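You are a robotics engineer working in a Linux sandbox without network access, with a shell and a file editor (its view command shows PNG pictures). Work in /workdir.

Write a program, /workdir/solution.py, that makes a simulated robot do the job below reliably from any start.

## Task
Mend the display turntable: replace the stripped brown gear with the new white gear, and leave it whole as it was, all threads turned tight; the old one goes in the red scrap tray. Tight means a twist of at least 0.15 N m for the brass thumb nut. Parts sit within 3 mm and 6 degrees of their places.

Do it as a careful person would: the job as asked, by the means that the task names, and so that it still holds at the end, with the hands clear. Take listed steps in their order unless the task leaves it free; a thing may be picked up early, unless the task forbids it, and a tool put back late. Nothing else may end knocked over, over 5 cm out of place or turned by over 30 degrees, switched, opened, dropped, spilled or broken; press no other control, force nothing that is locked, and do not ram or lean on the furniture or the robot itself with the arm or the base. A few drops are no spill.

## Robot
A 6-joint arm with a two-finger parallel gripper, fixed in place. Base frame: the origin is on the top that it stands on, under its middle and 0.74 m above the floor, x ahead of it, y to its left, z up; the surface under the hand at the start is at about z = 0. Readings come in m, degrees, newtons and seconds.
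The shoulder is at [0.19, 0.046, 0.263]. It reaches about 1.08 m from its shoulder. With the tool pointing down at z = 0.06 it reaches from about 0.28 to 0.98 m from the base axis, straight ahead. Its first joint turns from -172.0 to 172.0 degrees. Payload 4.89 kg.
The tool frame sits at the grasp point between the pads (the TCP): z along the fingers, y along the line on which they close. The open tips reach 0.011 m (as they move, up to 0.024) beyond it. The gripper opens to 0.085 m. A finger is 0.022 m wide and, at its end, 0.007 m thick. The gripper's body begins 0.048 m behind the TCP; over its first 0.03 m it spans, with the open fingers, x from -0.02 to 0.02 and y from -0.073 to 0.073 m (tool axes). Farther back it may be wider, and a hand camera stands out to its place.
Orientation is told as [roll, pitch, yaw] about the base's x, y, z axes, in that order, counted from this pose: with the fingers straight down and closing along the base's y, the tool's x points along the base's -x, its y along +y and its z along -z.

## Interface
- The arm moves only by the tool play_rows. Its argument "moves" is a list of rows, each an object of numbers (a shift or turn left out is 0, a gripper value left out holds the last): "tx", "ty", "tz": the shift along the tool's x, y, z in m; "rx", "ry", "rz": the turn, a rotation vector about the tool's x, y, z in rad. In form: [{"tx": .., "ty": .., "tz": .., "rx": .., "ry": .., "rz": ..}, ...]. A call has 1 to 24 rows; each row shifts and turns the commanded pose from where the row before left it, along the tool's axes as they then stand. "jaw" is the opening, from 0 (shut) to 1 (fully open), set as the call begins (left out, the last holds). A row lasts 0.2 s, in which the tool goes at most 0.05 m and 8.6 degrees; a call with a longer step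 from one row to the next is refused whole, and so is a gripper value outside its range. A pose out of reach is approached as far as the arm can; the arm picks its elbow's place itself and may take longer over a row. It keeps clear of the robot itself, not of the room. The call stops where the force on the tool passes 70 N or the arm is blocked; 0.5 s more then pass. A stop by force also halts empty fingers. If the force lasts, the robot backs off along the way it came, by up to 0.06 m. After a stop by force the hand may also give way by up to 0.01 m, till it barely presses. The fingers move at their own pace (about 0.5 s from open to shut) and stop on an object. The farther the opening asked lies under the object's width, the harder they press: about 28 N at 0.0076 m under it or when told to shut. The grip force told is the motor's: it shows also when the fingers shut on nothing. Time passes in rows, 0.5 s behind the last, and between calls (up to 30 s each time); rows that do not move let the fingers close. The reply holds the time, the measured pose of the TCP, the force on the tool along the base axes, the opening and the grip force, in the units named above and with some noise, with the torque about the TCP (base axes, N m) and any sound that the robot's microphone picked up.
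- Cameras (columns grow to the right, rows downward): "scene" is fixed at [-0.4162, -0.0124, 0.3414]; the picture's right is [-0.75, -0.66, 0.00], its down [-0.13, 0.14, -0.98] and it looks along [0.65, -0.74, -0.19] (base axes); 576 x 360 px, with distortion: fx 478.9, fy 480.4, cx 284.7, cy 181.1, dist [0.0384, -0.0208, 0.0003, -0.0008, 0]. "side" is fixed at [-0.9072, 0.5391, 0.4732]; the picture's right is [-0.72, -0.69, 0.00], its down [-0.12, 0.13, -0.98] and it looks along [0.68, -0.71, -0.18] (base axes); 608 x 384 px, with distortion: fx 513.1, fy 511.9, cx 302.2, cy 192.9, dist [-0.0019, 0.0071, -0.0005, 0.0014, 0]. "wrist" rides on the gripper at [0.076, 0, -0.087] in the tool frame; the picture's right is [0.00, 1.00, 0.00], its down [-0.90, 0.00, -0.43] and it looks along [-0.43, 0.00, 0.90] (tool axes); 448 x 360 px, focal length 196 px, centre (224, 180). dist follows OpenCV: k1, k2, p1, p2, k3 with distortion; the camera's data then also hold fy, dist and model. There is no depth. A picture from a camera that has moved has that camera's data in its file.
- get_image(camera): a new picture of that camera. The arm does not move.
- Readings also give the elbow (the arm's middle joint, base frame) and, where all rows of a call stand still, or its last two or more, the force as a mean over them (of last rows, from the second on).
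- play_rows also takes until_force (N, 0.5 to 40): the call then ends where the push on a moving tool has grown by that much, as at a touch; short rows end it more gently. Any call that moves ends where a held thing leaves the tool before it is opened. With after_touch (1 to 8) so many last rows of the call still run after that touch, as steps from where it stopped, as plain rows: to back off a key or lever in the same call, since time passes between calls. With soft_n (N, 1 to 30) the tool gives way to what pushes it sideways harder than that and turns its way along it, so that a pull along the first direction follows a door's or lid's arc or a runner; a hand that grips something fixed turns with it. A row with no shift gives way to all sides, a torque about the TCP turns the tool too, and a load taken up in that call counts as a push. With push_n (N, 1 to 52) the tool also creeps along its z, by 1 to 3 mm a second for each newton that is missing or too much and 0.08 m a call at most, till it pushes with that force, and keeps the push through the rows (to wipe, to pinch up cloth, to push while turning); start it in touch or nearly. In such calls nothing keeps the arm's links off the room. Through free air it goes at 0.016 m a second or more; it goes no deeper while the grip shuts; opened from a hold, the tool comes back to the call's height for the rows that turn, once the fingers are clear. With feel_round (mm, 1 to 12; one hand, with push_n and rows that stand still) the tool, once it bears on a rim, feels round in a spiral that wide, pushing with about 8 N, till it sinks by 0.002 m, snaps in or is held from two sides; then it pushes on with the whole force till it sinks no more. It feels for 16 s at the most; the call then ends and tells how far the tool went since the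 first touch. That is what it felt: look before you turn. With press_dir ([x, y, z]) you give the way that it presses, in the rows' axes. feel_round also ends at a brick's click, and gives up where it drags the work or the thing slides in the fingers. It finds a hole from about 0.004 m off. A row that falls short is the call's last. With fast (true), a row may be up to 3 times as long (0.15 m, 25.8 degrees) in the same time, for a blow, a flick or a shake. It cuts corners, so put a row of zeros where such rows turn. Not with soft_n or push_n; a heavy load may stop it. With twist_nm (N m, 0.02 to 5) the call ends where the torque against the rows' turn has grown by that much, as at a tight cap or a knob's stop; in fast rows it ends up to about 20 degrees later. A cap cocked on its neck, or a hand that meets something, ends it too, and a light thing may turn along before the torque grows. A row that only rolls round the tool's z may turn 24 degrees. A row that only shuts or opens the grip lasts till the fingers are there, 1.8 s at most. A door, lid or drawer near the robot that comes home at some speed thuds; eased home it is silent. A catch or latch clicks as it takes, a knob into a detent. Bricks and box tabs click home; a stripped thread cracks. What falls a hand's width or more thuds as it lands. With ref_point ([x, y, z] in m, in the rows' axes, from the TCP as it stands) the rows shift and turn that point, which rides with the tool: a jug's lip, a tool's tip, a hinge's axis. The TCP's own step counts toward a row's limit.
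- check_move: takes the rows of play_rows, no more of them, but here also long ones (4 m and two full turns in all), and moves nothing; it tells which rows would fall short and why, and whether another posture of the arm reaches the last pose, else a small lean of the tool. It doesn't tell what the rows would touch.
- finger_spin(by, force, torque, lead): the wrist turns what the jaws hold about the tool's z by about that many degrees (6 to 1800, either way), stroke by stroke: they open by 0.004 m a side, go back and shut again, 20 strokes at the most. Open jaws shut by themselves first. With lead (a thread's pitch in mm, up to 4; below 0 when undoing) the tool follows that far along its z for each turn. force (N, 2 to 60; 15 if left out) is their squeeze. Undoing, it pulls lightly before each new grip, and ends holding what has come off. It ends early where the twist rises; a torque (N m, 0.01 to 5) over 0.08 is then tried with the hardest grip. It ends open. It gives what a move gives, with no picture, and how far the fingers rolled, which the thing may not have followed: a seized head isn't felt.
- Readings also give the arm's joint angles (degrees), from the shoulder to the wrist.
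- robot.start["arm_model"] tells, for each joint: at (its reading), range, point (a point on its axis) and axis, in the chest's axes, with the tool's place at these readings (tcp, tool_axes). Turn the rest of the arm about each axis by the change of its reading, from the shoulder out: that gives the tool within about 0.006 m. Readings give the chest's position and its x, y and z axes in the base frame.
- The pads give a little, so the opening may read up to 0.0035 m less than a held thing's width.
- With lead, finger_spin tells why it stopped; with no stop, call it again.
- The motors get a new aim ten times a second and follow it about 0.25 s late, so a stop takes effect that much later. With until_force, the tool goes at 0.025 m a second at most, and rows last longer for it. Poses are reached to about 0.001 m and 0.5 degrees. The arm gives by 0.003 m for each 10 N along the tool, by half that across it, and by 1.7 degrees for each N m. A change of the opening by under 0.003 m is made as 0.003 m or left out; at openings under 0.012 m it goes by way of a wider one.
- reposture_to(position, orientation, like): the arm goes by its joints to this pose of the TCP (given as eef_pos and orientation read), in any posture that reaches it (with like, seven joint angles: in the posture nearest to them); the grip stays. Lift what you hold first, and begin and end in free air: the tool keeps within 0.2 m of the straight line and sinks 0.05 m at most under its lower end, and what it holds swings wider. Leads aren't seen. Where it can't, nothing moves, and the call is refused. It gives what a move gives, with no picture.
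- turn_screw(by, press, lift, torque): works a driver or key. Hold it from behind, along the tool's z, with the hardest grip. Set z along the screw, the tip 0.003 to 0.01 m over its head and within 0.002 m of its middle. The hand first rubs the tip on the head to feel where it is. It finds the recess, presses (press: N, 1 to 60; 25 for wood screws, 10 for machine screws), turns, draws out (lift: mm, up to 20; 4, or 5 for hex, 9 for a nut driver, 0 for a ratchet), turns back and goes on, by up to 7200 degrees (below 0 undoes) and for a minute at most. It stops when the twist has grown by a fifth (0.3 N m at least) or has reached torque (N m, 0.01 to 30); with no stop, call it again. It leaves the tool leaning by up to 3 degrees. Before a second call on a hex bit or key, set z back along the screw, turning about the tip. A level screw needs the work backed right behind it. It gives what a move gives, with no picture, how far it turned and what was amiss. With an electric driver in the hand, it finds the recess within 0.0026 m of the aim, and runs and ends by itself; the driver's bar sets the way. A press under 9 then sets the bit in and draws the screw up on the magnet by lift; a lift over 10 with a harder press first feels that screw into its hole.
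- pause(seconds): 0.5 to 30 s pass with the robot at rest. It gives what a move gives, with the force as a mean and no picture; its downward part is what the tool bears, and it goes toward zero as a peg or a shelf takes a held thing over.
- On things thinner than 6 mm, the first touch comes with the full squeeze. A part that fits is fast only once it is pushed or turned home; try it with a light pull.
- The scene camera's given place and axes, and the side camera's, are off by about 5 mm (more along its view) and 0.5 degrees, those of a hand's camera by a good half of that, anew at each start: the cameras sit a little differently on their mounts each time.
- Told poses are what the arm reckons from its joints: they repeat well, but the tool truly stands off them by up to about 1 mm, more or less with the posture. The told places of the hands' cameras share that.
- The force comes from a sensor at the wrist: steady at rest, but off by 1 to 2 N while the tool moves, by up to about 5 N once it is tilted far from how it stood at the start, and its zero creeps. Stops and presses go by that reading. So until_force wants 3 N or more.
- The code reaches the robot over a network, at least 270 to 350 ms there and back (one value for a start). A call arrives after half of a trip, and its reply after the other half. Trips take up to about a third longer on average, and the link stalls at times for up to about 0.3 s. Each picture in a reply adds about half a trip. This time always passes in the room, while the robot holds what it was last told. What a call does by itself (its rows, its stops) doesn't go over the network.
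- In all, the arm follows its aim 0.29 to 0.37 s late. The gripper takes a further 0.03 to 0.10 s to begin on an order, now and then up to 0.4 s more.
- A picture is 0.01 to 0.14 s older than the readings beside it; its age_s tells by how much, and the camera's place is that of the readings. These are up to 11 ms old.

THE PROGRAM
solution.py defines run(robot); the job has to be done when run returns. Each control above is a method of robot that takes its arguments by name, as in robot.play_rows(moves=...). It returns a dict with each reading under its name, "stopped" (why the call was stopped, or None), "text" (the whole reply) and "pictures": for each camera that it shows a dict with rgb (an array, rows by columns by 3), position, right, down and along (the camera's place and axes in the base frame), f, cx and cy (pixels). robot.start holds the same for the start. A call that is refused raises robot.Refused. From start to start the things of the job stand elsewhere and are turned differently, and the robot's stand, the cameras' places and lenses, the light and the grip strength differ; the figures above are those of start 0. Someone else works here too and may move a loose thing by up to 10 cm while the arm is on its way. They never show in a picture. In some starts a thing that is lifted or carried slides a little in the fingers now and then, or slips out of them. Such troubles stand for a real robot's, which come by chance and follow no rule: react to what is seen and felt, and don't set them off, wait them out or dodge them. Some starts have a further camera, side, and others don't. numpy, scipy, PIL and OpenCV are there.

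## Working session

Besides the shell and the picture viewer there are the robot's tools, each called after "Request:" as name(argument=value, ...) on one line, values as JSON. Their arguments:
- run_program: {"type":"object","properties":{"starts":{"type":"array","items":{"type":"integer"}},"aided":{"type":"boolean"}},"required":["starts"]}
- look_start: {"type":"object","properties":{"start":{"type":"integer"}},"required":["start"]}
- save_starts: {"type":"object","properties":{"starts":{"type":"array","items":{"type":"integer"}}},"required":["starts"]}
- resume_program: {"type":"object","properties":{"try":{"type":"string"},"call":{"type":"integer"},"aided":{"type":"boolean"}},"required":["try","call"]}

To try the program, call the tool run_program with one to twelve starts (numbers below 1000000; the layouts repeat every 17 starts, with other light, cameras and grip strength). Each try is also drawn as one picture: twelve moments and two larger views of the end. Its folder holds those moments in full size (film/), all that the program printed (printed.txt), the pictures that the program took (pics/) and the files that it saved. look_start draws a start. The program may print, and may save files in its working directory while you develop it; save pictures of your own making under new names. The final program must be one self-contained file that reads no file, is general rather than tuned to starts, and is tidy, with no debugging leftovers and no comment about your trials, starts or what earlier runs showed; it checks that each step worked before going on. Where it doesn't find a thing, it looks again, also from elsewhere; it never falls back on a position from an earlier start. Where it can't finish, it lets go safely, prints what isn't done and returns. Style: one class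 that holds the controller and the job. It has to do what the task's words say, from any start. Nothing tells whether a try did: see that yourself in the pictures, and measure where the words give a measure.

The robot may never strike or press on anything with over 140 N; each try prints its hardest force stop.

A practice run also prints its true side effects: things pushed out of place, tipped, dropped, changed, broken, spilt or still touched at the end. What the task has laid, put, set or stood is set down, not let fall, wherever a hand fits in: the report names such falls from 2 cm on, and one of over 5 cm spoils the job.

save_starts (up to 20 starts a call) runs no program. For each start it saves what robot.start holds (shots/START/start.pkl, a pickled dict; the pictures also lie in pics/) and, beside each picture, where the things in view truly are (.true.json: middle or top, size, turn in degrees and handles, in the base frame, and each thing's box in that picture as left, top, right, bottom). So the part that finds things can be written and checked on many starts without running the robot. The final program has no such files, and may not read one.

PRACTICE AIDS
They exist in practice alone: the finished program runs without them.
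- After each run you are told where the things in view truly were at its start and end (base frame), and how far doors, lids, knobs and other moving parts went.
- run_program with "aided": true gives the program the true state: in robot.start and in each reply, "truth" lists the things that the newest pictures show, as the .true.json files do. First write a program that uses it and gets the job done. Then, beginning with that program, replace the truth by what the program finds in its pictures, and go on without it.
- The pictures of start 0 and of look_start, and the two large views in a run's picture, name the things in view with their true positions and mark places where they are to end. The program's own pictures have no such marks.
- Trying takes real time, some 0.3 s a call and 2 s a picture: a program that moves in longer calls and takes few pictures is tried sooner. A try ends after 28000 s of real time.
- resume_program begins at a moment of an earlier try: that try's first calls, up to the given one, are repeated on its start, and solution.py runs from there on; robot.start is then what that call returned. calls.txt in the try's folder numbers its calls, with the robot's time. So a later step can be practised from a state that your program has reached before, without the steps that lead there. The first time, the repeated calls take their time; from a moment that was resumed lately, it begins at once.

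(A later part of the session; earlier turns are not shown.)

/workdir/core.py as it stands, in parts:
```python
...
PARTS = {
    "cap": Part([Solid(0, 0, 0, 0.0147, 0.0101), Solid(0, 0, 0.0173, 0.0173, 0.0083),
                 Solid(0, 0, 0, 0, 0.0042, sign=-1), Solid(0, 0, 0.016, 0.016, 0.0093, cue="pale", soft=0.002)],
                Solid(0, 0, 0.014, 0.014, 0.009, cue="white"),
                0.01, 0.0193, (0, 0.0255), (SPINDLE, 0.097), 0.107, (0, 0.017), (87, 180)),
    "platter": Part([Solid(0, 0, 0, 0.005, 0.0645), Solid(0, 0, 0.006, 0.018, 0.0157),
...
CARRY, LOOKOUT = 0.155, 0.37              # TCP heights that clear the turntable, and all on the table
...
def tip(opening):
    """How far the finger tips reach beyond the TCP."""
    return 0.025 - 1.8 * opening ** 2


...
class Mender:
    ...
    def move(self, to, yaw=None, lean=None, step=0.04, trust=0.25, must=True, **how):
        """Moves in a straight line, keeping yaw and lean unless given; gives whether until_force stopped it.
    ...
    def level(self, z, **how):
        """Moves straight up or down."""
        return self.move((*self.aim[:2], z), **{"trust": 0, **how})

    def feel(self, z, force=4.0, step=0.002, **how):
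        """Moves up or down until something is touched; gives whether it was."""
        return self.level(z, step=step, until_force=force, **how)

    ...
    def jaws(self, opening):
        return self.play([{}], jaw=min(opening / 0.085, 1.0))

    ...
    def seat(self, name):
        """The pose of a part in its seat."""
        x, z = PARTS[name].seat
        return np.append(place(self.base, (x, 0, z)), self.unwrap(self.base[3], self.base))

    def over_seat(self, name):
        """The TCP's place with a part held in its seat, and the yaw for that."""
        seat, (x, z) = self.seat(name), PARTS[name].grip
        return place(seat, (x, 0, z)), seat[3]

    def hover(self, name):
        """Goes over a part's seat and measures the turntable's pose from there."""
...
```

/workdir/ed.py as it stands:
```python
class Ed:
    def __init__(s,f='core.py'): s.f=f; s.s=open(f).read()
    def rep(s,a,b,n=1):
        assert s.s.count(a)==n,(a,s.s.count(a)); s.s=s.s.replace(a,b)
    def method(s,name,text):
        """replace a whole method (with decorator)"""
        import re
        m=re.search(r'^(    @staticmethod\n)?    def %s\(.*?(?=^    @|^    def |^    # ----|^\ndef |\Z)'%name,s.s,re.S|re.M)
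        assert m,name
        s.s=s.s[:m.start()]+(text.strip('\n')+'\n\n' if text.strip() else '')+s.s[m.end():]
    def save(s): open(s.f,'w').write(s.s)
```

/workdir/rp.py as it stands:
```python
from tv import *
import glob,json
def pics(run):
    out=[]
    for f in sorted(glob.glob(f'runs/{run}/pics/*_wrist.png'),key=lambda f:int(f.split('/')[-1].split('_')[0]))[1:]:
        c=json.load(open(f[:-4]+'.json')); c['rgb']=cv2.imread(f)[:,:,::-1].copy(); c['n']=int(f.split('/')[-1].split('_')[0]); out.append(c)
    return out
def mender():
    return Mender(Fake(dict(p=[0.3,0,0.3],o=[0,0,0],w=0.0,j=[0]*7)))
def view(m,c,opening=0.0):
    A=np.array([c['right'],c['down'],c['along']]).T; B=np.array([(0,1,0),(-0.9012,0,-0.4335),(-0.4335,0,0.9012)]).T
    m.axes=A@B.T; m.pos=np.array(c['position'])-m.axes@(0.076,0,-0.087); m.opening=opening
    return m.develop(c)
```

```bash
cd /workdir && sed -n 1,3p runs/038_start85/calls.txt; grep -n "feel_round" runs/038_start85/calls.txt | head; awk 'NR>=255 && NR<=330' runs/038_start85/calls.txt | cut -c1-200
```

```text
1 1.4 s play_rows
2 2.8 s play_rows
3 5.0 s play_rows
255 539.0 s play_rows
256 539.8 s check_move
257 540.1 s check_move
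258 540.4 s check_move
259 540.7 s check_move
260 541.0 s check_move
261 541.3 s check_move
262 541.6 s check_move
263 541.9 s check_move
264 542.2 s check_move
265 542.5 s check_move
266 542.8 s check_move
267 543.1 s check_move
268 543.5 s check_move
269 543.8 s check_move
270 544.0 s check_move
271 544.4 s check_move
272 544.7 s check_move
273 545.0 s check_move
274 545.3 s check_move
275 546.8 s play_rows
276 549.2 s play_rows
277 549.5 s get_image
278 552.0 s play_rows
279 552.2 s get_image
280 553.6 s play_rows
281 557.2 s play_rows
282 559.4 s play_rows
283 561.4 s play_rows
284 564.8 s play_rows
285 566.1 s play_rows
286 568.5 s play_rows
287 573.4 s play_rows
288 577.2 s play_rows
289 578.5 s play_rows
290 579.9 s play_rows
291 581.5 s play_rows
292 583.6 s play_rows
293 584.0 s get_image
294 586.0 s play_rows
295 590.0 s play_rows
296 592.1 s play_rows
297 593.5 s play_rows
298 597.0 s play_rows
299 598.4 s play_rows
300 601.2 s play_rows
301 603.4 s play_rows
302 603.8 s get_image
303 606.4 s play_rows
304 606.7 s check_move
305 607.0 s check_move
306 607.3 s check_move
307 607.6 s check_move
308 613.4 s play_rows
309 614.7 s play_rows
310 618.3 s play_rows
311 619.6 s play_rows
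312 621.0 s play_rows
313 622.8 s play_rows
314 623.9 s play_rows
315 628.3 s play_rows
316 632.0 s play_rows
317 632.4 s get_image
318 634.4 s play_rows
319 637.7 s play_rows
320 638.0 s get_image
321 639.6 s play_rows
322 642.4 s play_rows
323 644.4 s play_rows
324 645.7 s play_rows
325 647.3 s play_rows
326 650.6 s play_rows
327 650.9 s get_image
328 652.3 s play_rows
329 655.3 s play_rows
330 658.5 s play_rows
```

```bash
cd /workdir
sed -n 433,470p runs/039_start85/trace.txt | sed "s/array//g; s/  */ /g" | cut -c1-330; awk 'NR>=330 && NR<=360' runs/038_start85/calls.txt | tr '\n' ';'
```

```text
 658.3 > offer white gear 0.012
 658.3 > hover white gear
 662.0 . 12 {} 0.1449 -0.6372 0.1547 | -0.4 -0.1 -121.4 F 0.4 0.3 -0.4 Mz -0.01 op 0.0155 
 662.0 look #22 hover/offer
 662.0 TRUE in hand [-0.2 -0. -0.2] tilt 0 yaw 58
 662.0 fit 12 [ 163.4 -609.2 0. 238.7] d [ 0. -0.6 0. 0.1] q 1.00 
 663.6 . 1 {} 0.145 -0.6385 0.1547 | -0.4 0.0 -121.4 F 0.4 0.0 -0.7 Mz -0.01 op 0.0155 
 666.6 . 10 {'until_force': 6} 0.145 -0.6388 0.1069 | 0.1 -0.1 -121.4 F 0.1 -0.1 0.2 Mz -0.02 op 0.0155 
 669.9 . 23 {'until_force': 4.0} 0.1445 -0.639 0.0875 | 0.1 -0.1 -121.4 F -0.7 -0.5 -0.7 Mz -0.03 op 0.0155 stopped in row 12: the force on the tool changed by as much ["stopped in row 12: the force on the tool changed by as much as was asked; the commanded pose now lies on the row's line, as far along as the tool got"]
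 678.1 . 2 {'push_n': 8, 'feel_round': 3} 0.1443 -0.6395 0.0628 | 0.0 0.4 -121.1 F -0.2 0.0 0.4 Mz 0.0 op 0.0155 stopped in row 2: it sank and bears again, or is held from two sides; the commanded pose is now the measured one ['the tool went since the first touch: [-0.0003, -0.0007, -0.0001]', 'stopped in row 2: it sank and bear
 679.3 . 1 {} 0.1446 -0.6391 0.0637 | -0.1 -0.1 -121.1 F 0.0 0.8 -0.5 Mz 0.01 op 0.0155 
 680.7 . 2 {'until_force': 4.0} 0.1446 -0.6392 0.0626 | 0.0 -0.1 -121.1 F 0.2 0.1 -0.2 Mz 0.0 op 0.0155 stopped in row 2: the force on the tool changed by as much a ["stopped in row 2: the force on the tool changed by as much as was asked; the commanded pose now lies on the row's line, as far along as the tool got"]
 680.7 = 0.0625
 682.1 . 1 {'jaw': 0.324} 0.1445 -0.6392 0.0626 | 0.0 -0.2 -121.1 F 0.0 0.0 -0.3 Mz -0.01 op 0.0275 
 682.1 > press_home white gear False
 683.2 . 1 {} 0.1445 -0.639 0.0729 | 0.0 -0.1 -121.1 F 0.2 0.0 -0.3 Mz -0.02 op 0.0275 
 684.6 . 1 {'jaw': 0.259} 0.1444 -0.6391 0.073 | 0.0 -0.1 -121.1 F 0.2 0.3 -0.4 Mz -0.02 op 0.0216 
 685.8 . 1 {} 0.1457 -0.6388 0.0731 | 0.0 -0.2 -121.1 F 0.0 0.4 -0.3 Mz -0.02 op 0.0216 
 688.2 . 9 {'until_force': 5} 0.1459 -0.6391 0.0622 | 0.0 -0.1 -121.1 F 0.1 0.0 0.5 Mz -0.01 op 0.0216 stopped in row 8: the force on the tool changed by as much a ["stopped in row 8: the force on the tool changed by as much as was asked; the commanded pose now lies on the row's line, as far along as the tool got"]
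 689.7 . 3 {} 0.1454 -0.638 0.1546 | 0.0 -0.2 -121.1 F 0.2 -0.1 -0.5 Mz -0.02 op 0.0216 
 689.7 > put_on bridge
 689.7 > take_off bridge
 689.7 > pick_up bridge
 691.1 . 1 {'jaw': 0.591} 0.1454 -0.638 0.1545 | 0.0 -0.1 -121.1 F 0.1 -0.1 -0.5 Mz -0.03 op 0.0508 
 691.1 > find bridge 0.155
 693.6 . 7 {} 0.1321 -0.8852 0.1542 | 0.1 0.2 -137.5 F 0.1 0.1 -0.3 Mz 0.0 op 0.0508 
 693.6 look #23 inspect/find/pick_up
 693.6 > recognise bridge [ 0.155 -0.865 0. -137.5435]
 693.6 > spots bridge
 693.6 = [(([ 0.157, -0.865, 0. , 42. ]), 0.79), (([ 0.274, -0.963, 0. , 102. ]), 0.51)]
 693.6 fit 6 [ 155.7 -865.2 0. 42.5] d [-0.9 -0.2 0. 0.5] q 0.46 
 693.6 fit 6 [ 155.8 -865.1 0. 222.5] d [-0.8 -0.1 0. 0.5] q 0.81 
 693.6 fit 6 [ 155.8 -865.1 0. -137.5] d [ 0.8 -0.1 0. 0. ] q 0.81 
 693.6 = [ 0.1558 -0.8651 0. -137.5335]
 693.6 = [ 0.1558 -0.8651 0. -137.5335]
 695.7 . 1 {} 0.1336 -0.8848 0.1549 | 0.2 0.1 -137.5 F 0.0 0.2 -0.3 Mz -0.01 op 0.0508 
 695.7 look #24 inspect/pick_up/put_on
 695.7 > recognise bridge [ 0.1558 -0.8651 0. -137.5335]
330 658.5 s play_rows;331 680.0 s play_rows;332 681.2 s play_rows;333 682.6 s play_rows;334 684.0 s play_rows;335 685.1 s play_rows;336 686.5 s play_rows;337 687.7 s play_rows;338 689.9 s play_rows;339 691.3 s play_rows;340 696.0 s play_rows;341 697.2 s play_rows;342 697.5 s get_image;343 699.5 s play_rows;344 703.5 s play_rows;345 705.7 s play_rows;346 707.0 s play_rows;347 710.6 s play_rows;348 712.1 s play_rows;349 712.5 s check_move;350 712.8 s check_move;351 713.1 s check_move;352 713.4 s check_move;353 713.7 s check_move;354 716.2 s play_rows;355 716.5 s get_image;356 717.9 s play_rows;357 722.5 s play_rows;358 726.1 s play_rows;359 727.5 s play_rows;360 728.6 s play_rows;
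```

```bash
cd /workdir && cat > solution.py <<'EOF'
def run(robot):
    s = robot.start
    print(s["text"][:600])
    for _ in range(1):
        r = robot.play_rows(moves=[{"tz": -0.02}] * 3)
        p = robot.get_image(camera="wrist")
        print([t for t in p.get("truth", []) if "gear" in t["name"] or "base" in t["name"]])
EOF
```

```text
(no output)
```

Request:
resume_program(try="038_start85", call=338, aided=true)

```text
start 85: the program ran to its end; ended at 692 s after 2 calls; force stops 0; side effects: none; picture: runs/040_start85/film.png
truly, at the start (base frame, m): turntable base middle [0.161, -0.61, 0.054], turned -121.0 degrees; large blue gear middle [0.17, -0.596, 0.053], turned -121.0 degrees; new white gear middle [0.285, -0.42, 0.014], turned -150.0 degrees; red gear bridge middle [0.161, -0.61, 0.061], turned -121.0 degrees; turntable platter middle [0.17, -0.596, 0.087], turned -121.0 degrees; brass thumb nut middle [0.2, -0.546, 0.066], turned -121.0 degrees; brass thumb nut middle [0.123, -0.673, 0.066], turned -121.0 degrees; white spindle cap middle [0.17, -0.596, 0.106], turned -121.0 degrees; stripped brown gear middle [0.145, -0.64, 0.039], turned -121.0 degrees; red scrap tray top [0.311, -0.934, 0.004], turned -76.0 degrees; blue spares tray middle [0.31, -0.39, 0.006], turned -66.0 degrees; turntable leaflet middle [0.545, -0.662, 0.133], turned -85.0 degrees; blue t-shirt middle [0.287, -0.092, 0.046], its own corners (two of the hem, then the upper outer ends) [[0.293, -0.065, 0.046], [0.195, -0.104, 0.001], [0.272, -0.066, 0.001], [0.353, -0.207, 0.001]], the middle of its top edge [0.277, -0.123, 0.008], 12% lying open
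truly, at the end (base frame, m): turntable base middle [0.162, -0.608, 0.054], turned -122.0 degrees; large blue gear middle [0.17, -0.595, 0.053], turned -122.0 degrees; new white gear middle [0.143, -0.637, 0.039], turned -84.0 degrees; red gear bridge middle [0.155, -0.864, 0.01], turned -138.0 degrees; turntable platter middle [0.065, -0.79, 0.009], turned -122.0 degrees; brass thumb nut middle [0.29, -0.744, 0.007], turned -121.0 degrees; brass thumb nut middle [0.35, -0.625, 0.007], turned -120.0 degrees; white spindle cap middle [0.319, -0.685, 0.009], turned -121.0 degrees; stripped brown gear middle [0.31, -0.908, 0.014], turned 7.0 degrees; red scrap tray top [0.311, -0.934, 0.004], turned -76.0 degrees; blue spares tray middle [0.31, -0.39, 0.006], turned -66.0 degrees; red scrap tray middle [0.311, -0.934, 0.011], turned -76.0 degrees; turntable leaflet middle [0.545, -0.662, 0.133], turned -85.0 degrees; moon base middle [0.213, -0.402, -0.242], turned 0.0 degrees
t: 689.9
eef_pos: [0.1464, -0.639, 0.064]
orientation: [0.2, 0.2, -120.6]
wrist_force: [-1.1, 1.2, -0.6]
moment: [0.06, 0.05, -0.02]
opening: 0.0221
grasp_force: 0.5
joint angles: [-94.4, 38.7, 0.0, 98.7, 137.3, 89.8, 26.3]
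elbow: [0.0469, -0.265, 0.595]
joints allow a turn about the tool's z of: [140.0, -200.0]
chest position: [0.0001, -0.0001, 0.2629]
chest axes: [[1.0, 0.0, 0.0], [0.0, 1.0, 0.0], [0.0, 0.0, 1.0]]
stopped in row 7: the force on the tool changed by as much as was asked; the commanded pose now lies on the row's line, as far along as the tool got
[{'name': 'turntable base', 'centre': [0.162, -0.608, 0.054], 'size': [0.194, 0.132, 0.107], 'yaw': -122.0, 'tilt': 0, 'foot_top_z': [0.0, 0.107]}, {'name': 'large blue gear', 'centre': [0.17, -0.595, 0.053], 'size': [0.067, 0.067, 0.049], 'yaw': -122.0, 'tilt': 0, 'foot_top_z': [0.029, 0.078]}, {'name': 'new white gear', 'centre': [0.143, -0.637, 0.039], 'size': [0.039, 0.039, 0.021], 'yaw': -84.0, 'tilt': 0, 'foot_top_z': [0.029, 0.05]}, {'name': 'red gear bridge', 'centre': [0.155, -0.864, 0.01], 'size': [0.176, 0.038, 0.02], 'yaw': -138.0, 'tilt': 0, 'foot_top_z': [0.0, 0.02]}, {'name': 'stripped brown gear', 'centre': [0.31, -0.908, 0.014], 'size': [0.039, 0.036, 0.021], 'yaw': 7.0, 'tilt': 0, 'foot_top_z': [0.004, 0.025]}, {'name': 'moon base', 'centre': [0.213, -0.402, -0.242], 'size': [0.17, 0.25, 0.032], 'yaw': 0.0, 'tilt': 0, 'foot_top_z': [-0.258, -0.226]}]
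```

```bash
cd /workdir && cat > tmp/e52.py <<'EOF'
import sys; sys.path.insert(0,'/workdir')
from ed import Ed
e=Ed()
e.method('press_home','''
    def press_home(self, name, firmly):
        """Presses on a fitted part with the finger tips, which also tells whether it is down in its seat."""
        (opening, face), seat = PARTS[name].face, PARTS[name].seat[1]
        for again in (False, True):
            if again:   # the turntable may have shifted while the part went on
                self.hover(name)
            self.level(max(self.aim[2], seat + face + tip(opening) + 0.012))
            self.jaws(opening)
            home = seat + face + tip(self.opening)
            self.move((*self.over_seat(name)[0][:2], self.aim[2]))
            touched = self.feel(home - 0.006, 5)
            if touched and firmly:
                self.feel(home - 0.03, 40, 0.0015)
            if touched and self.pos[2] < home + 0.0015:
                self.level(CARRY)
                return
        raise RuntimeError(f"the {name} is not down in its seat")
''')
e.save()
EOF
python3 tmp/e52.py && awk 'length>120' core.py; python3 -m pyflakes core.py 2>/dev/null; python3 -c "import core" && cp core.py solution.py && cp core.py tmp/core_041.py
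```

```text
(no output)
```

Request:
run_program(starts=[89,90,91,92,93,94,95,96,97,98,99,100])

```text
start 89: the program ran to its end; ended at 1391 s after 569 calls; force stops 0; side effects: none; picture: runs/041_start89/film.png
truly, at the start (base frame, m): turntable base middle [0.659, 0.209, 0.054], turned -2.0 degrees; large blue gear middle [0.643, 0.209, 0.053], turned -2.0 degrees; new white gear middle [0.35, 0.331, 0.014], turned -92.0 degrees; red gear bridge middle [0.659, 0.209, 0.061], turned -2.0 degrees; turntable platter middle [0.643, 0.209, 0.087], turned -2.0 degrees; brass thumb nut middle [0.585, 0.211, 0.066], turned -2.0 degrees; brass thumb nut middle [0.733, 0.206, 0.066], turned -2.0 degrees; white spindle cap middle [0.643, 0.209, 0.106], turned -2.0 degrees; stripped brown gear middle [0.694, 0.209, 0.039], turned -2.0 degrees; red scrap tray top [0.868, 0.306, 0.004], turned 10.0 degrees; blue spares tray middle [0.375, 0.309, 0.006], turned 7.0 degrees; blue t-shirt middle [0.042, 0.287, 0.046], its own corners (two of the hem, then the upper outer ends) [[0.015, 0.293, 0.046], [0.054, 0.195, 0.001], [0.017, 0.272, 0.001], [0.158, 0.353, 0.001]], the middle of its top edge [0.073, 0.277, 0.008], 12% lying open; turntable leaflet middle [0.599, 0.52, 0.133], turned 6.0 degrees
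truly, at the end (base frame, m): turntable base middle [0.659, 0.21, 0.054], turned -2.0 degrees; large blue gear middle [0.643, 0.21, 0.053], turned -2.0 degrees; new white gear middle [0.694, 0.209, 0.039], turned -79.0 degrees; red gear bridge middle [0.66, 0.211, 0.061], turned -2.0 degrees; turntable platter middle [0.643, 0.21, 0.087], turned -2.0 degrees; brass thumb nut middle [0.585, 0.213, 0.066], turned -2.0 degrees; brass thumb nut middle [0.733, 0.207, 0.066], turned -6.0 degrees; white spindle cap middle [0.643, 0.211, 0.106], turned -3.0 degrees; stripped brown gear middle [0.867, 0.309, 0.014], turned 8.0 degrees; red scrap tray top [0.868, 0.306, 0.004], turned 10.0 degrees; red scrap tray middle [0.868, 0.306, 0.011], turned 10.0 degrees; turntable leaflet middle [0.599, 0.52, 0.133], turned 6.0 degrees; yellow duster middle [1.126, 0.243, 0.016], its own corners [[1.093, 0.288, 0.001], [1.18, 0.353, 0.001], [1.086, 0.149, 0.005], [1.053, 0.131, 0.011]], 24% lying open
The far nut bears a twist of 0.26 N m.
The near nut bears a twist of 0.23 N m.
The turntable is mended.

start 90: the program ran to its end; ended at 1489 s after 631 calls; force stops 0; side effects: none; picture: runs/041_start90/film.png
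truly, at the start (base frame, m): turntable base middle [0.282, -0.468, 0.054], turned -146.0 degrees; large blue gear middle [0.295, -0.459, 0.053], turned -146.0 degrees; new white gear middle [0.316, -0.191, 0.014], turned -60.0 degrees; red gear bridge middle [0.282, -0.468, 0.061], turned -146.0 degrees; turntable platter middle [0.295, -0.459, 0.087], turned -146.0 degrees; brass thumb nut middle [0.343, -0.426, 0.066], turned -146.0 degrees; brass thumb nut middle [0.221, -0.51, 0.066], turned -146.0 degrees; white spindle cap middle [0.295, -0.459, 0.106], turned -146.0 degrees; stripped brown gear middle [0.254, -0.489, 0.039], turned -146.0 degrees; red scrap tray top [0.31, -0.703, 0.004], turned -80.0 degrees; blue spares tray middle [0.358, -0.213, 0.006], turned -66.0 degrees; turntable leaflet middle [0.534, -0.534, 0.133], turned -88.0 degrees
truly, at the end (base frame, m): turntable base middle [0.281, -0.462, 0.054], turned -146.0 degrees; large blue gear middle [0.294, -0.453, 0.053], turned -145.0 degrees; new white gear middle [0.253, -0.481, 0.039], turned 171.0 degrees; red gear bridge middle [0.282, -0.462, 0.061], turned -146.0 degrees; turntable platter middle [0.295, -0.453, 0.087], turned -145.0 degrees; brass thumb nut middle [0.342, -0.42, 0.066], turned 170.0 degrees; brass thumb nut middle [0.22, -0.504, 0.066], turned -157.0 degrees; white spindle cap middle [0.294, -0.453, 0.106], turned -145.0 degrees; stripped brown gear middle [0.31, -0.701, 0.014], turned -80.0 degrees; red scrap tray top [0.31, -0.703, 0.004], turned -80.0 degrees; red scrap tray middle [0.31, -0.703, 0.011], turned -80.0 degrees; turntable leaflet middle [0.534, -0.534, 0.133], turned -88.0 degrees; yellow duster middle [0.243, -1.026, 0.016], its own corners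 [[0.289, -0.993, 0.001], [0.353, -1.079, 0.001], [0.149, -0.986, 0.005], [0.131, -0.953, 0.011]], 24% lying open
The far nut bears a twist of 0.23 N m.
Trouble: the fingers missed the near nut.
The near nut bears a twist of 0.25 N m.
The turntable is mended.

start 91: the program ran to its end; ended at 1417 s after 581 calls; force stops 0; side effects: none; picture: runs/041_start91/film.png
truly, at the start (base frame, m): turntable base middle [0.245, -0.534, 0.054], turned -117.0 degrees; large blue gear middle [0.252, -0.519, 0.053], turned -117.0 degrees; new white gear middle [0.296, -0.178, 0.014], turned -167.0 degrees; red gear bridge middle [0.245, -0.534, 0.061], turned -117.0 degrees; turntable platter middle [0.252, -0.519, 0.087], turned -117.0 degrees; brass thumb nut middle [0.279, -0.468, 0.066], turned -117.0 degrees; brass thumb nut middle [0.211, -0.599, 0.066], turned -117.0 degrees; white spindle cap middle [0.252, -0.519, 0.106], turned -117.0 degrees; stripped brown gear middle [0.23, -0.565, 0.039], turned -117.0 degrees; red scrap tray top [0.293, -0.746, 0.004], turned -89.0 degrees; red scrap tray middle [0.293, -0.746, 0.011], turned -89.0 degrees; turntable leaflet middle [0.533, -0.53, 0.133], turned -81.0 degrees
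truly, at the end (base frame, m): turntable base middle [0.247, -0.533, 0.054], turned -118.0 degrees; large blue gear middle [0.255, -0.519, 0.053], turned -117.0 degrees; new white gear middle [0.231, -0.563, 0.039], turned 162.0 degrees; red gear bridge middle [0.248, -0.533, 0.061], turned -118.0 degrees; turntable platter middle [0.254, -0.519, 0.087], turned -118.0 degrees; brass thumb nut middle [0.282, -0.467, 0.066], turned -144.0 degrees; brass thumb nut middle [0.213, -0.598, 0.066], turned -148.0 degrees; white spindle cap middle [0.255, -0.519, 0.106], turned -118.0 degrees; stripped brown gear middle [0.294, -0.745, 0.014], turned -7.0 degrees; red scrap tray top [0.293, -0.746, 0.004], turned -89.0 degrees; red scrap tray middle [0.293, -0.746, 0.011], turned -89.0 degrees; turntable leaflet middle [0.533, -0.53, 0.133], turned -81.0 degrees; yellow duster middle [0.243, -1.026, 0.016], its own corners [[0.288, -0.993, 0.001], [0.353, -1.08, 0.001], [0.149, -0.986, 0.005], [0.131, -0.953, 0.011]], 24% lying open
The far nut bears a twist of 0.22 N m.
The near nut bears a twist of 0.22 N m.
The turntable is mended.

start 92: the program ran to its end; ended at 1632 s after 692 calls; force stops 0; side effects: none; picture: runs/041_start92/film.png
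truly, at the start (base frame, m): turntable base middle [0.193, -0.59, 0.054], turned -68.0 degrees; large blue gear middle [0.187, -0.575, 0.053], turned -68.0 degrees; new white gear middle [0.339, -0.389, 0.014], turned 113.0 degrees; red gear bridge middle [0.193, -0.59, 0.061], turned -68.0 degrees; turntable platter middle [0.187, -0.575, 0.087], turned -68.0 degrees; brass thumb nut middle [0.165, -0.521, 0.066], turned -68.0 degrees; brass thumb nut middle [0.22, -0.658, 0.066], turned -68.0 degrees; white spindle cap middle [0.187, -0.575, 0.106], turned -68.0 degrees; stripped brown gear middle [0.207, -0.621, 0.039], turned -68.0 degrees; red scrap tray top [0.355, -0.934, 0.004], turned -127.0 degrees
truly, at the end (base frame, m): turntable base middle [0.189, -0.592, 0.054], turned -68.0 degrees; large blue gear middle [0.183, -0.577, 0.053], turned -68.0 degrees; new white gear middle [0.202, -0.624, 0.039], turned -26.0 degrees; red gear bridge middle [0.188, -0.592, 0.061], turned -68.0 degrees; turntable platter middle [0.183, -0.577, 0.087], turned -68.0 degrees; brass thumb nut middle [0.161, -0.523, 0.066], turned -77.0 degrees; brass thumb nut middle [0.216, -0.661, 0.066], turned -63.0 degrees; white spindle cap middle [0.183, -0.577, 0.106], turned -68.0 degrees; stripped brown gear middle [0.348, -0.912, 0.014], turned -20.0 degrees; red scrap tray top [0.355, -0.934, 0.004], turned -127.0 degrees; red scrap tray middle [0.355, -0.934, 0.011], turned -127.0 degrees; turntable leaflet middle [0.535, -0.607, 0.133], turned -91.0 degrees; yellow duster middle [0.243, -1.176, 0.016], its own corners [[0.289, -1.143, 0.001], [0.353, -1.229, 0.001], [0.149, -1.136, 0.005], [0.131, -1.103, 0.011]], 24% lying open
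Trouble: the fingers met something over the bridge.
Trouble: the fingers missed the bridge.
The far nut bears a twist of 0.26 N m.
The near nut bears a twist of 0.23 N m.
The turntable is mended.

start 93: the program ran to its end; ended at 1474 s after 612 calls; force stops 0; side effects: none; picture: runs/041_start93/film.png
truly, at the start (base frame, m): turntable base middle [0.334, -0.703, 0.054], turned -71.0 degrees; large blue gear middle [0.329, -0.688, 0.053], turned -71.0 degrees; new white gear middle [0.323, -0.362, 0.014], turned -75.0 degrees; red gear bridge middle [0.334, -0.703, 0.061], turned -71.0 degrees; turntable platter middle [0.329, -0.688, 0.087], turned -71.0 degrees; brass thumb nut middle [0.31, -0.633, 0.066], turned -71.0 degrees; brass thumb nut middle [0.359, -0.773, 0.066], turned -71.0 degrees; white spindle cap middle [0.329, -0.688, 0.106], turned -71.0 degrees; stripped brown gear middle [0.347, -0.735, 0.039], turned -71.0 degrees; red scrap tray top [0.277, -0.928, 0.004], turned -102.0 degrees; blue spares tray middle [0.293, -0.372, 0.006], turned -71.0 degrees
truly, at the end (base frame, m): turntable base middle [0.333, -0.702, 0.054], turned -69.0 degrees; large blue gear middle [0.328, -0.687, 0.053], turned -69.0 degrees; new white gear middle [0.346, -0.734, 0.039], turned -72.0 degrees; red gear bridge middle [0.333, -0.702, 0.061], turned -69.0 degrees; turntable platter middle [0.328, -0.687, 0.087], turned -71.0 degrees; brass thumb nut middle [0.307, -0.633, 0.066], turned -65.0 degrees; brass thumb nut middle [0.36, -0.771, 0.066], turned -81.0 degrees; white spindle cap middle [0.328, -0.687, 0.106], turned -70.0 degrees; stripped brown gear middle [0.275, -0.902, 0.014], turned -100.0 degrees; red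 scrap tray top [0.277, -0.928, 0.004], turned -102.0 degrees; red scrap tray middle [0.277, -0.928, 0.011], turned -102.0 degrees; turntable leaflet middle [0.559, -0.584, 0.133], turned -93.0 degrees; yellow duster middle [0.243, -1.176, 0.016], its own corners [[0.288, -1.143, 0.001], [0.353, -1.23, 0.001], [0.149, -1.136, 0.005], [0.131, -1.103, 0.011]], 24% lying open
The far nut bears a twist of 0.22 N m.
Trouble: the near nut does not go on.
The near nut bears a twist of 0.27 N m.
The turntable is mended.

start 94: the program ran to its end; ended at 1367 s after 591 calls; force stops 0; side effects: none; picture: runs/041_start94/film.png
truly, at the start (base frame, m): turntable base middle [0.257, -0.559, 0.054], turned -76.0 degrees; large blue gear middle [0.253, -0.543, 0.053], turned -76.0 degrees; new white gear middle [0.302, -0.275, 0.014], turned -86.0 degrees; red gear bridge middle [0.257, -0.559, 0.061], turned -76.0 degrees; turntable platter middle [0.253, -0.543, 0.087], turned -76.0 degrees; brass thumb nut middle [0.239, -0.487, 0.066], turned -76.0 degrees; brass thumb nut middle [0.274, -0.631, 0.066], turned -76.0 degrees; white spindle cap middle [0.253, -0.543, 0.106], turned -76.0 degrees; stripped brown gear middle [0.266, -0.592, 0.039], turned -76.0 degrees; red scrap tray top [0.318, -0.791, 0.004], turned -98.0 degrees; blue spares tray middle [0.302, -0.275, 0.006], turned -86.0 degrees; turntable leaflet middle [0.537, -0.522, 0.133], turned -100.0 degrees
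truly, at the end (base frame, m): turntable base middle [0.258, -0.555, 0.054], turned -76.0 degrees; large blue gear middle [0.254, -0.539, 0.053], turned -76.0 degrees; new white gear middle [0.266, -0.588, 0.039], turned -79.0 degrees; red gear bridge middle [0.258, -0.554, 0.061], turned -76.0 degrees; turntable platter middle [0.254, -0.539, 0.087], turned -76.0 degrees; brass thumb nut middle [0.24, -0.483, 0.066], turned -95.0 degrees; brass thumb nut middle [0.276, -0.626, 0.066], turned -87.0 degrees; white spindle cap middle [0.254, -0.539, 0.106], turned -76.0 degrees; stripped brown gear middle [0.32, -0.789, 0.014], turned -6.0 degrees; red scrap tray top [0.318, -0.791, 0.004], turned -98.0 degrees; red scrap tray middle [0.318, -0.791, 0.011], turned -98.0 degrees; turntable leaflet middle [0.537, -0.522, 0.133], turned -100.0 degrees; yellow duster middle [0.243, -1.026, 0.016], its own corners [[0.288, -0.993, 0.001], [0.353, -1.08, 0.001], [0.149, -0.986, 0.005], [0.131, -0.953, 0.011]], 24% lying open
The far nut bears a twist of 0.27 N m.
Trouble: the fingers missed the near nut.
The near nut bears a twist of 0.26 N m.
The turntable is mended.

start 95: the program ran to its end; ended at 1266 s after 554 calls; force stops 0; side effects: none; picture: runs/041_start95/film.png
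truly, at the start (base frame, m): turntable base middle [0.15, -0.575, 0.054], turned -69.0 degrees; large blue gear middle [0.145, -0.56, 0.053], turned -69.0 degrees; new white gear middle [0.295, -0.365, 0.014], turned 95.0 degrees; red gear bridge middle [0.15, -0.575, 0.061], turned -69.0 degrees; turntable platter middle [0.145, -0.56, 0.087], turned -69.0 degrees; brass thumb nut middle [0.177, -0.644, 0.066], turned -69.0 degrees; white spindle cap middle [0.145, -0.56, 0.106], turned -69.0 degrees; stripped brown gear middle [0.164, -0.607, 0.039], turned -69.0 degrees; red scrap tray top [0.338, -0.857, 0.004], turned -118.0 degrees
truly, at the end (base frame, m): turntable base middle [0.153, -0.573, 0.054], turned -69.0 degrees; large blue gear middle [0.147, -0.558, 0.053], turned -69.0 degrees; new white gear middle [0.165, -0.605, 0.039], turned -129.0 degrees; red gear bridge middle [0.153, -0.573, 0.061], turned -69.0 degrees; turntable platter middle [0.147, -0.558, 0.087], turned -70.0 degrees; brass thumb nut middle [0.179, -0.642, 0.066], turned -99.0 degrees; white spindle cap middle [0.147, -0.558, 0.106], turned -69.0 degrees; stripped brown gear middle [0.338, -0.856, 0.014], turned -20.0 degrees; red scrap tray top [0.338, -0.857, 0.004], turned -118.0 degrees; red scrap tray middle [0.338, -0.857, 0.011], turned -118.0 degrees; turntable leaflet middle [0.557, -0.596, 0.133], turned -86.0 degrees; yellow duster middle [0.243, -1.176, 0.016], its own corners [[0.289, -1.143, 0.001], [0.353, -1.229, 0.001], [0.149, -1.136, 0.005], [0.131, -1.103, 0.011]], 24% lying open
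The far nut bears a twist of 0.27 N m.
The near nut bears a twist of 0.24 N m.
The turntable is mended.

start 96: the program ran to its end; ended at 1360 s after 578 calls; force stops 0; side effects: none; picture: runs/041_start96/film.png
truly, at the start (base frame, m): turntable base middle [0.308, -0.476, 0.054], turned -82.0 degrees; large blue gear middle [0.306, -0.46, 0.053], turned -82.0 degrees; new white gear middle [0.301, -0.21, 0.014], turned -56.0 degrees; red gear bridge middle [0.308, -0.476, 0.061], turned -82.0 degrees; turntable platter middle [0.306, -0.46, 0.087], turned -82.0 degrees; brass thumb nut middle [0.297, -0.403, 0.066], turned -82.0 degrees; brass thumb nut middle [0.319, -0.549, 0.066], turned -82.0 degrees; white spindle cap middle [0.306, -0.46, 0.106], turned -82.0 degrees; stripped brown gear middle [0.315, -0.51, 0.039], turned -82.0 degrees; red scrap tray top [0.278, -0.752, 0.004], turned -105.0 degrees; turntable leaflet middle [0.526, -0.456, 0.133], turned -88.0 degrees; blue spares tray middle [0.3, -0.188, 0.006], turned -113.0 degrees
truly, at the end (base frame, m): turntable base middle [0.308, -0.471, 0.054], turned -82.0 degrees; large blue gear middle [0.306, -0.455, 0.053], turned -81.0 degrees; new white gear middle [0.313, -0.505, 0.039], turned 35.0 degrees; red gear bridge middle [0.308, -0.471, 0.061], turned -82.0 degrees; turntable platter middle [0.306, -0.455, 0.087], turned -82.0 degrees; brass thumb nut middle [0.297, -0.398, 0.066], turned -149.0 degrees; brass thumb nut middle [0.319, -0.544, 0.066], turned -94.0 degrees; white spindle cap middle [0.306, -0.456, 0.107], turned -82.0 degrees; stripped brown gear middle [0.281, -0.753, 0.014], turned -114.0 degrees; red scrap tray top [0.278, -0.752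, 0.004], turned -105.0 degrees; red scrap tray middle [0.278, -0.752, 0.011], turned -105.0 degrees; turntable leaflet middle [0.526, -0.456, 0.133], turned -88.0 degrees; yellow duster middle [0.243, -1.026, 0.016], its own corners [[0.289, -0.993, 0.001], [0.353, -1.079, 0.001], [0.149, -0.986, 0.005], [0.131, -0.953, 0.011]], 24% lying open
The far nut bears a twist of 0.29 N m.
The near nut bears a twist of 0.23 N m.
The turntable is mended.

start 97: the program ran to its end; ended at 1373 s after 590 calls; force stops 0; side effects: none; picture: runs/041_start97/film.png
truly, at the start (base frame, m): turntable base middle [0.331, -0.676, 0.054], turned -61.0 degrees; large blue gear middle [0.323, -0.662, 0.053], turned -61.0 degrees; new white gear middle [0.298, -0.373, 0.014], turned -111.0 degrees; red gear bridge middle [0.331, -0.676, 0.061], turned -61.0 degrees; turntable platter middle [0.323, -0.662, 0.087], turned -61.0 degrees; brass thumb nut middle [0.295, -0.611, 0.066], turned -61.0 degrees; brass thumb nut middle [0.367, -0.74, 0.066], turned -61.0 degrees; white spindle cap middle [0.323, -0.662, 0.106], turned -61.0 degrees; stripped brown gear middle [0.349, -0.705, 0.039], turned -61.0 degrees; red scrap tray top [0.279, -0.921, 0.004], turned -91.0 degrees; blue spares tray middle [0.329, -0.384, 0.006], turned -64.0 degrees; turntable leaflet middle [0.571, -0.686, 0.133], turned -90.0 degrees
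truly, at the end (base frame, m): turntable base middle [0.33, -0.675, 0.054], turned -61.0 degrees; large blue gear middle [0.322, -0.661, 0.053], turned -61.0 degrees; new white gear middle [0.347, -0.705, 0.039], turned -99.0 degrees; red gear bridge middle [0.33, -0.676, 0.061], turned -61.0 degrees; turntable platter middle [0.322, -0.661, 0.087], turned -62.0 degrees; brass thumb nut middle [0.294, -0.61, 0.066], turned -58.0 degrees; brass thumb nut middle [0.366, -0.74, 0.066], turned -75.0 degrees; white spindle cap middle [0.322, -0.661, 0.106], turned -61.0 degrees; stripped brown gear middle [0.278, -0.899, 0.014], turned -84.0 degrees; red scrap tray top [0.279, -0.921, 0.004], turned -91.0 degrees; red scrap tray middle [0.279, -0.921, 0.011], turned -91.0 degrees; turntable leaflet middle [0.571, -0.686, 0.133], turned -90.0 degrees; yellow duster middle [0.243, -1.176, 0.016], its own corners [[0.289, -1.143, 0.001], [0.353, -1.229, 0.001], [0.149, -1.136, 0.005], [0.131, -1.103, 0.011]], 24% lying open
The far nut bears a twist of 0.22 N m.
The near nut bears a twist of 0.22 N m.
Trouble: the fingers missed the platter.
The turntable is mended.

start 98: the program ran to its end; ended at 1367 s after 594 calls; force stops 0; side effects: none; picture: runs/041_start98/film.png
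truly, at the start (base frame, m): turntable base middle [0.652, 0.206, 0.054], turned 42.0 degrees; large blue gear middle [0.64, 0.195, 0.053], turned 42.0 degrees; new white gear middle [0.351, 0.353, 0.014], turned 142.0 degrees; red gear bridge middle [0.652, 0.206, 0.061], turned 42.0 degrees; turntable platter middle [0.64, 0.195, 0.087], turned 42.0 degrees; brass thumb nut middle [0.597, 0.157, 0.066], turned 42.0 degrees; brass thumb nut middle [0.707, 0.255, 0.066], turned 42.0 degrees; white spindle cap middle [0.64, 0.195, 0.106], turned 42.0 degrees; stripped brown gear middle [0.677, 0.23, 0.039], turned 42.0 degrees; red scrap tray top [0.873, 0.302, 0.004], turned -12.0 degrees; turntable leaflet middle [0.545, 0.519, 0.133], turned 1.0 degrees; blue spares tray middle [0.342, 0.315, 0.006], turned 27.0 degrees
truly, at the end (base frame, m): turntable base middle [0.649, 0.207, 0.054], turned 41.0 degrees; large blue gear middle [0.637, 0.196, 0.053], turned 41.0 degrees; new white gear middle [0.675, 0.23, 0.039], turned -138.0 degrees; red gear bridge middle [0.648, 0.207, 0.061], turned 41.0 degrees; turntable platter middle [0.637, 0.197, 0.087], turned 41.0 degrees; brass thumb nut middle [0.593, 0.158, 0.066], turned -26.0 degrees; brass thumb nut middle [0.704, 0.256, 0.066], turned -47.0 degrees; white spindle cap middle [0.637, 0.196, 0.106], turned 42.0 degrees; stripped brown gear middle [0.872, 0.302, 0.014], turned 82.0 degrees; red scrap tray top [0.873, 0.302, 0.004], turned -12.0 degrees; red scrap tray middle [0.873, 0.302, 0.011], turned -12.0 degrees; yellow duster middle [1.126, 0.242, 0.016], its own corners [[1.093, 0.288, 0.001], [1.18, 0.352, 0.001], [1.086, 0.148, 0.005], [1.054, 0.13, 0.011]], 24% lying open; turntable leaflet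 middle [0.545, 0.519, 0.133], turned 1.0 degrees
Trouble: the fingers missed the far nut.
The far nut bears a twist of 0.35 N m.
The near nut bears a twist of 0.24 N m.
The turntable is mended.

start 99: the program ran to its end; ended at 1322 s after 579 calls; force stops 0; side effects: none; picture: runs/041_start99/film.png
truly, at the start (base frame, m): turntable base middle [0.193, -0.631, 0.054], turned -86.0 degrees; large blue gear middle [0.192, -0.615, 0.053], turned -86.0 degrees; new white gear middle [0.357, -0.439, 0.014], turned 122.0 degrees; red gear bridge middle [0.193, -0.631, 0.061], turned -86.0 degrees; turntable platter middle [0.192, -0.615, 0.087], turned -86.0 degrees; brass thumb nut middle [0.189, -0.557, 0.066], turned -86.0 degrees; brass thumb nut middle [0.198, -0.705, 0.066], turned -86.0 degrees; white spindle cap middle [0.192, -0.615, 0.106], turned -86.0 degrees; red scrap tray top [0.269, -0.869, 0.004], turned -75.0 degrees; blue t-shirt middle [0.287, -0.092, 0.046], its own corners (two of the hem, then the upper outer ends) [[0.293, -0.065, 0.046], [0.195, -0.104, 0.001], [0.272, -0.066, 0.001], [0.353, -0.207, 0.001]], the middle of its top edge [0.277, -0.123, 0.008], 12% lying open; blue spares tray middle [0.339, -0.433, 0.006], turned -96.0 degrees
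truly, at the end (base frame, m): turntable base middle [0.193, -0.63, 0.054], turned -86.0 degrees; large blue gear middle [0.192, -0.614, 0.053], turned -86.0 degrees; new white gear middle [0.196, -0.665, 0.039], turned -29.0 degrees; red gear bridge middle [0.193, -0.63, 0.061], turned -86.0 degrees; turntable platter middle [0.192, -0.615, 0.087], turned -86.0 degrees; brass thumb nut middle [0.188, -0.556, 0.066], turned -85.0 degrees; brass thumb nut middle [0.198, -0.704, 0.066], turned -104.0 degrees; white spindle cap middle [0.192, -0.614, 0.106], turned -86.0 degrees; stripped brown gear middle [0.271, -0.868, 0.014], turned -56.0 degrees; red scrap tray top [0.269, -0.869, 0.004], turned -75.0 degrees; red scrap tray middle [0.269, -0.869, 0.011], turned -75.0 degrees; turntable leaflet middle [0.53, -0.586, 0.133], turned -89.0 degrees; yellow duster middle [0.243, -1.176, 0.016], its own corners [[0.289, -1.143, 0.001], [0.353, -1.229, 0.001], [0.149, -1.136, 0.005], [0.131, -1.103, 0.011]], 24% lying open
The far nut bears a twist of 0.28 N m.
The near nut bears a twist of 0.28 N m.
The turntable is mended.

start 100: the program ran to its end; ended at 1386 s after 595 calls; force stops 0; side effects: none; picture: runs/041_start100/film.png
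truly, at the start (base frame, m): turntable base middle [0.209, -0.512, 0.054], turned -30.0 degrees; large blue gear middle [0.195, -0.504, 0.053], turned -30.0 degrees; new white gear middle [0.333, -0.217, 0.014], turned 133.0 degrees; red gear bridge middle [0.209, -0.512, 0.061], turned -30.0 degrees; turntable platter middle [0.195, -0.504, 0.087], turned -30.0 degrees; brass thumb nut middle [0.145, -0.474, 0.066], turned -30.0 degrees; brass thumb nut middle [0.273, -0.549, 0.066], turned -30.0 degrees; white spindle cap middle [0.195, -0.504, 0.106], turned -30.0 degrees; stripped brown gear middle [0.239, -0.528, 0.039], turned -30.0 degrees; red scrap tray top [0.27, -0.72, 0.004], turned -94.0 degrees; blue spares tray middle [0.303, -0.194, 0.006], turned -113.0 degrees; turntable leaflet middle [0.537, -0.527, 0.133], turned -80.0 degrees; blue t-shirt middle [0.287, 0.058, 0.046], its own corners (two of the hem, then the upper outer ends) [[0.293, 0.085, 0.046], [0.195, 0.046, 0.001], [0.272, 0.083, 0.001], [0.353, -0.058, 0.001]], the middle of its top edge [0.277, 0.027, 0.008], 12% lying open
truly, at the end (base frame, m): turntable base middle [0.21, -0.511, 0.054], turned -31.0 degrees; large blue gear middle [0.196, -0.503, 0.053], turned -30.0 degrees; new white gear middle [0.239, -0.529, 0.039], turned 46.0 degrees; red gear bridge middle [0.209, -0.511, 0.061], turned -31.0 degrees; turntable platter middle [0.196, -0.503, 0.087], turned -31.0 degrees; brass thumb nut middle [0.146, -0.473, 0.066], turned -39.0 degrees; brass thumb nut middle [0.273, -0.549, 0.066], turned -51.0 degrees; white spindle cap middle [0.196, -0.503, 0.106], turned -31.0 degrees; stripped brown gear middle [0.27, -0.719, 0.014], turned 6.0 degrees; red scrap tray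 top [0.27, -0.72, 0.004], turned -94.0 degrees; red scrap tray middle [0.27, -0.72, 0.011], turned -94.0 degrees; turntable leaflet middle [0.537, -0.527, 0.133], turned -80.0 degrees; yellow duster middle [0.243, -1.026, 0.016], its own corners [[0.288, -0.993, 0.001], [0.353, -1.08, 0.001], [0.149, -0.986, 0.005], [0.131, -0.953, 0.011]], 24% lying open
The far nut bears a twist of 0.27 N m.
The near nut bears a twist of 0.23 N m.
Trouble: the fingers missed the platter.
The turntable is mended.
```

```bash
cd /workdir; cmp core.py solution.py && cmp core.py tmp/core_041.py && echo same; for s in 89 90 91 92 93 94 95 96 97 98 99 100; do echo "$s: $(tail -14 runs/041_start$s/calls.txt | awk '{printf "%s%s ", $2, ($4=="get_image"?"*":"")}')"; done; ls runs/041_start95 runs/041_start95/film; ls runs/041_start95/pics | tail -6; cat t32.py
```

```text
same
89: 1367.8 1369.1 1370.5 1374.0 1375.5 1376.8 1378.2 1379.4 1382.2 1383.4 1387.2 1387.5* 1389.3 1390.7 
90: 1465.5 1467.0 1470.5 1471.9 1473.1 1474.5 1475.8 1478.4 1479.8 1482.8 1485.8 1486.2* 1488.1 1489.2 
91: 1393.4 1394.9 1398.4 1399.9 1401.3 1402.9 1404.2 1407.0 1408.3 1410.9 1413.7 1414.0* 1415.9 1417.1 
92: 1606.2 1608.0 1611.7 1613.2 1614.4 1615.9 1617.2 1619.7 1623.6 1624.8 1627.9 1628.3* 1630.1 1631.4 
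93: 1449.4 1450.8 1454.5 1456.0 1457.3 1458.7 1459.9 1462.6 1466.8 1468.1 1470.8 1471.2* 1472.9 1474.2 
94: 1345.6 1346.7 1348.1 1351.5 1352.8 1354.0 1355.5 1356.7 1359.4 1360.5 1363.7 1364.0* 1365.7 1366.9 
95: 1244.2 1245.3 1246.7 1250.0 1251.3 1252.4 1253.7 1254.9 1258.0 1259.1 1262.2 1262.5* 1264.2 1265.3 
96: 1336.2 1337.6 1340.8 1342.2 1343.4 1344.8 1346.0 1348.5 1351.9 1353.1 1356.3 1356.6* 1358.4 1359.6 
97: 1351.1 1352.3 1353.9 1357.7 1359.1 1360.2 1361.6 1362.8 1365.3 1366.5 1369.1 1369.5* 1371.2 1372.4 
98: 1344.0 1345.4 1348.7 1350.0 1351.1 1352.5 1353.6 1356.0 1359.5 1360.6 1363.2 1363.5* 1365.2 1366.5 
99: 1298.0 1299.4 1302.8 1304.1 1305.3 1306.7 1307.8 1310.3 1314.1 1315.3 1318.8 1319.1* 1320.9 1322.1 
100: 1364.8 1366.0 1367.4 1370.8 1372.1 1373.3 1374.9 1376.1 1378.8 1380.0 1382.3 1382.7* 1384.4 1385.7 
runs/041_start95:
calls.txt
film
film.png
pics
printed.txt
solution.py

runs/041_start95/film:
00_0s.png
01_41s.png
02_96s.png
03_139s.png
04_201s.png
05_310s.png
06_429s.png
07_656s.png
08_770s.png
09_903s.png
10_1114s.png
11_1266s.png
589_wrist.json
589_wrist.png
597_wrist.json
597_wrist.png
612_wrist.json
612_wrist.png
from rp import *
import sys
ims=[]
for a in sys.argv[2:]:
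    r,idx=a.split(':'); P={c['n']:c for c in pics(r.replace('s','_start'))}
    for i in idx.split(','):
        im=P[int(i)]['rgb'][:300,44:404].copy(); cv2.putText(im,r+'#'+i,(5,290),0,.7,(255,255,0),2); ims.append(im)
sheet(ims,int(sys.argv[1]))
```

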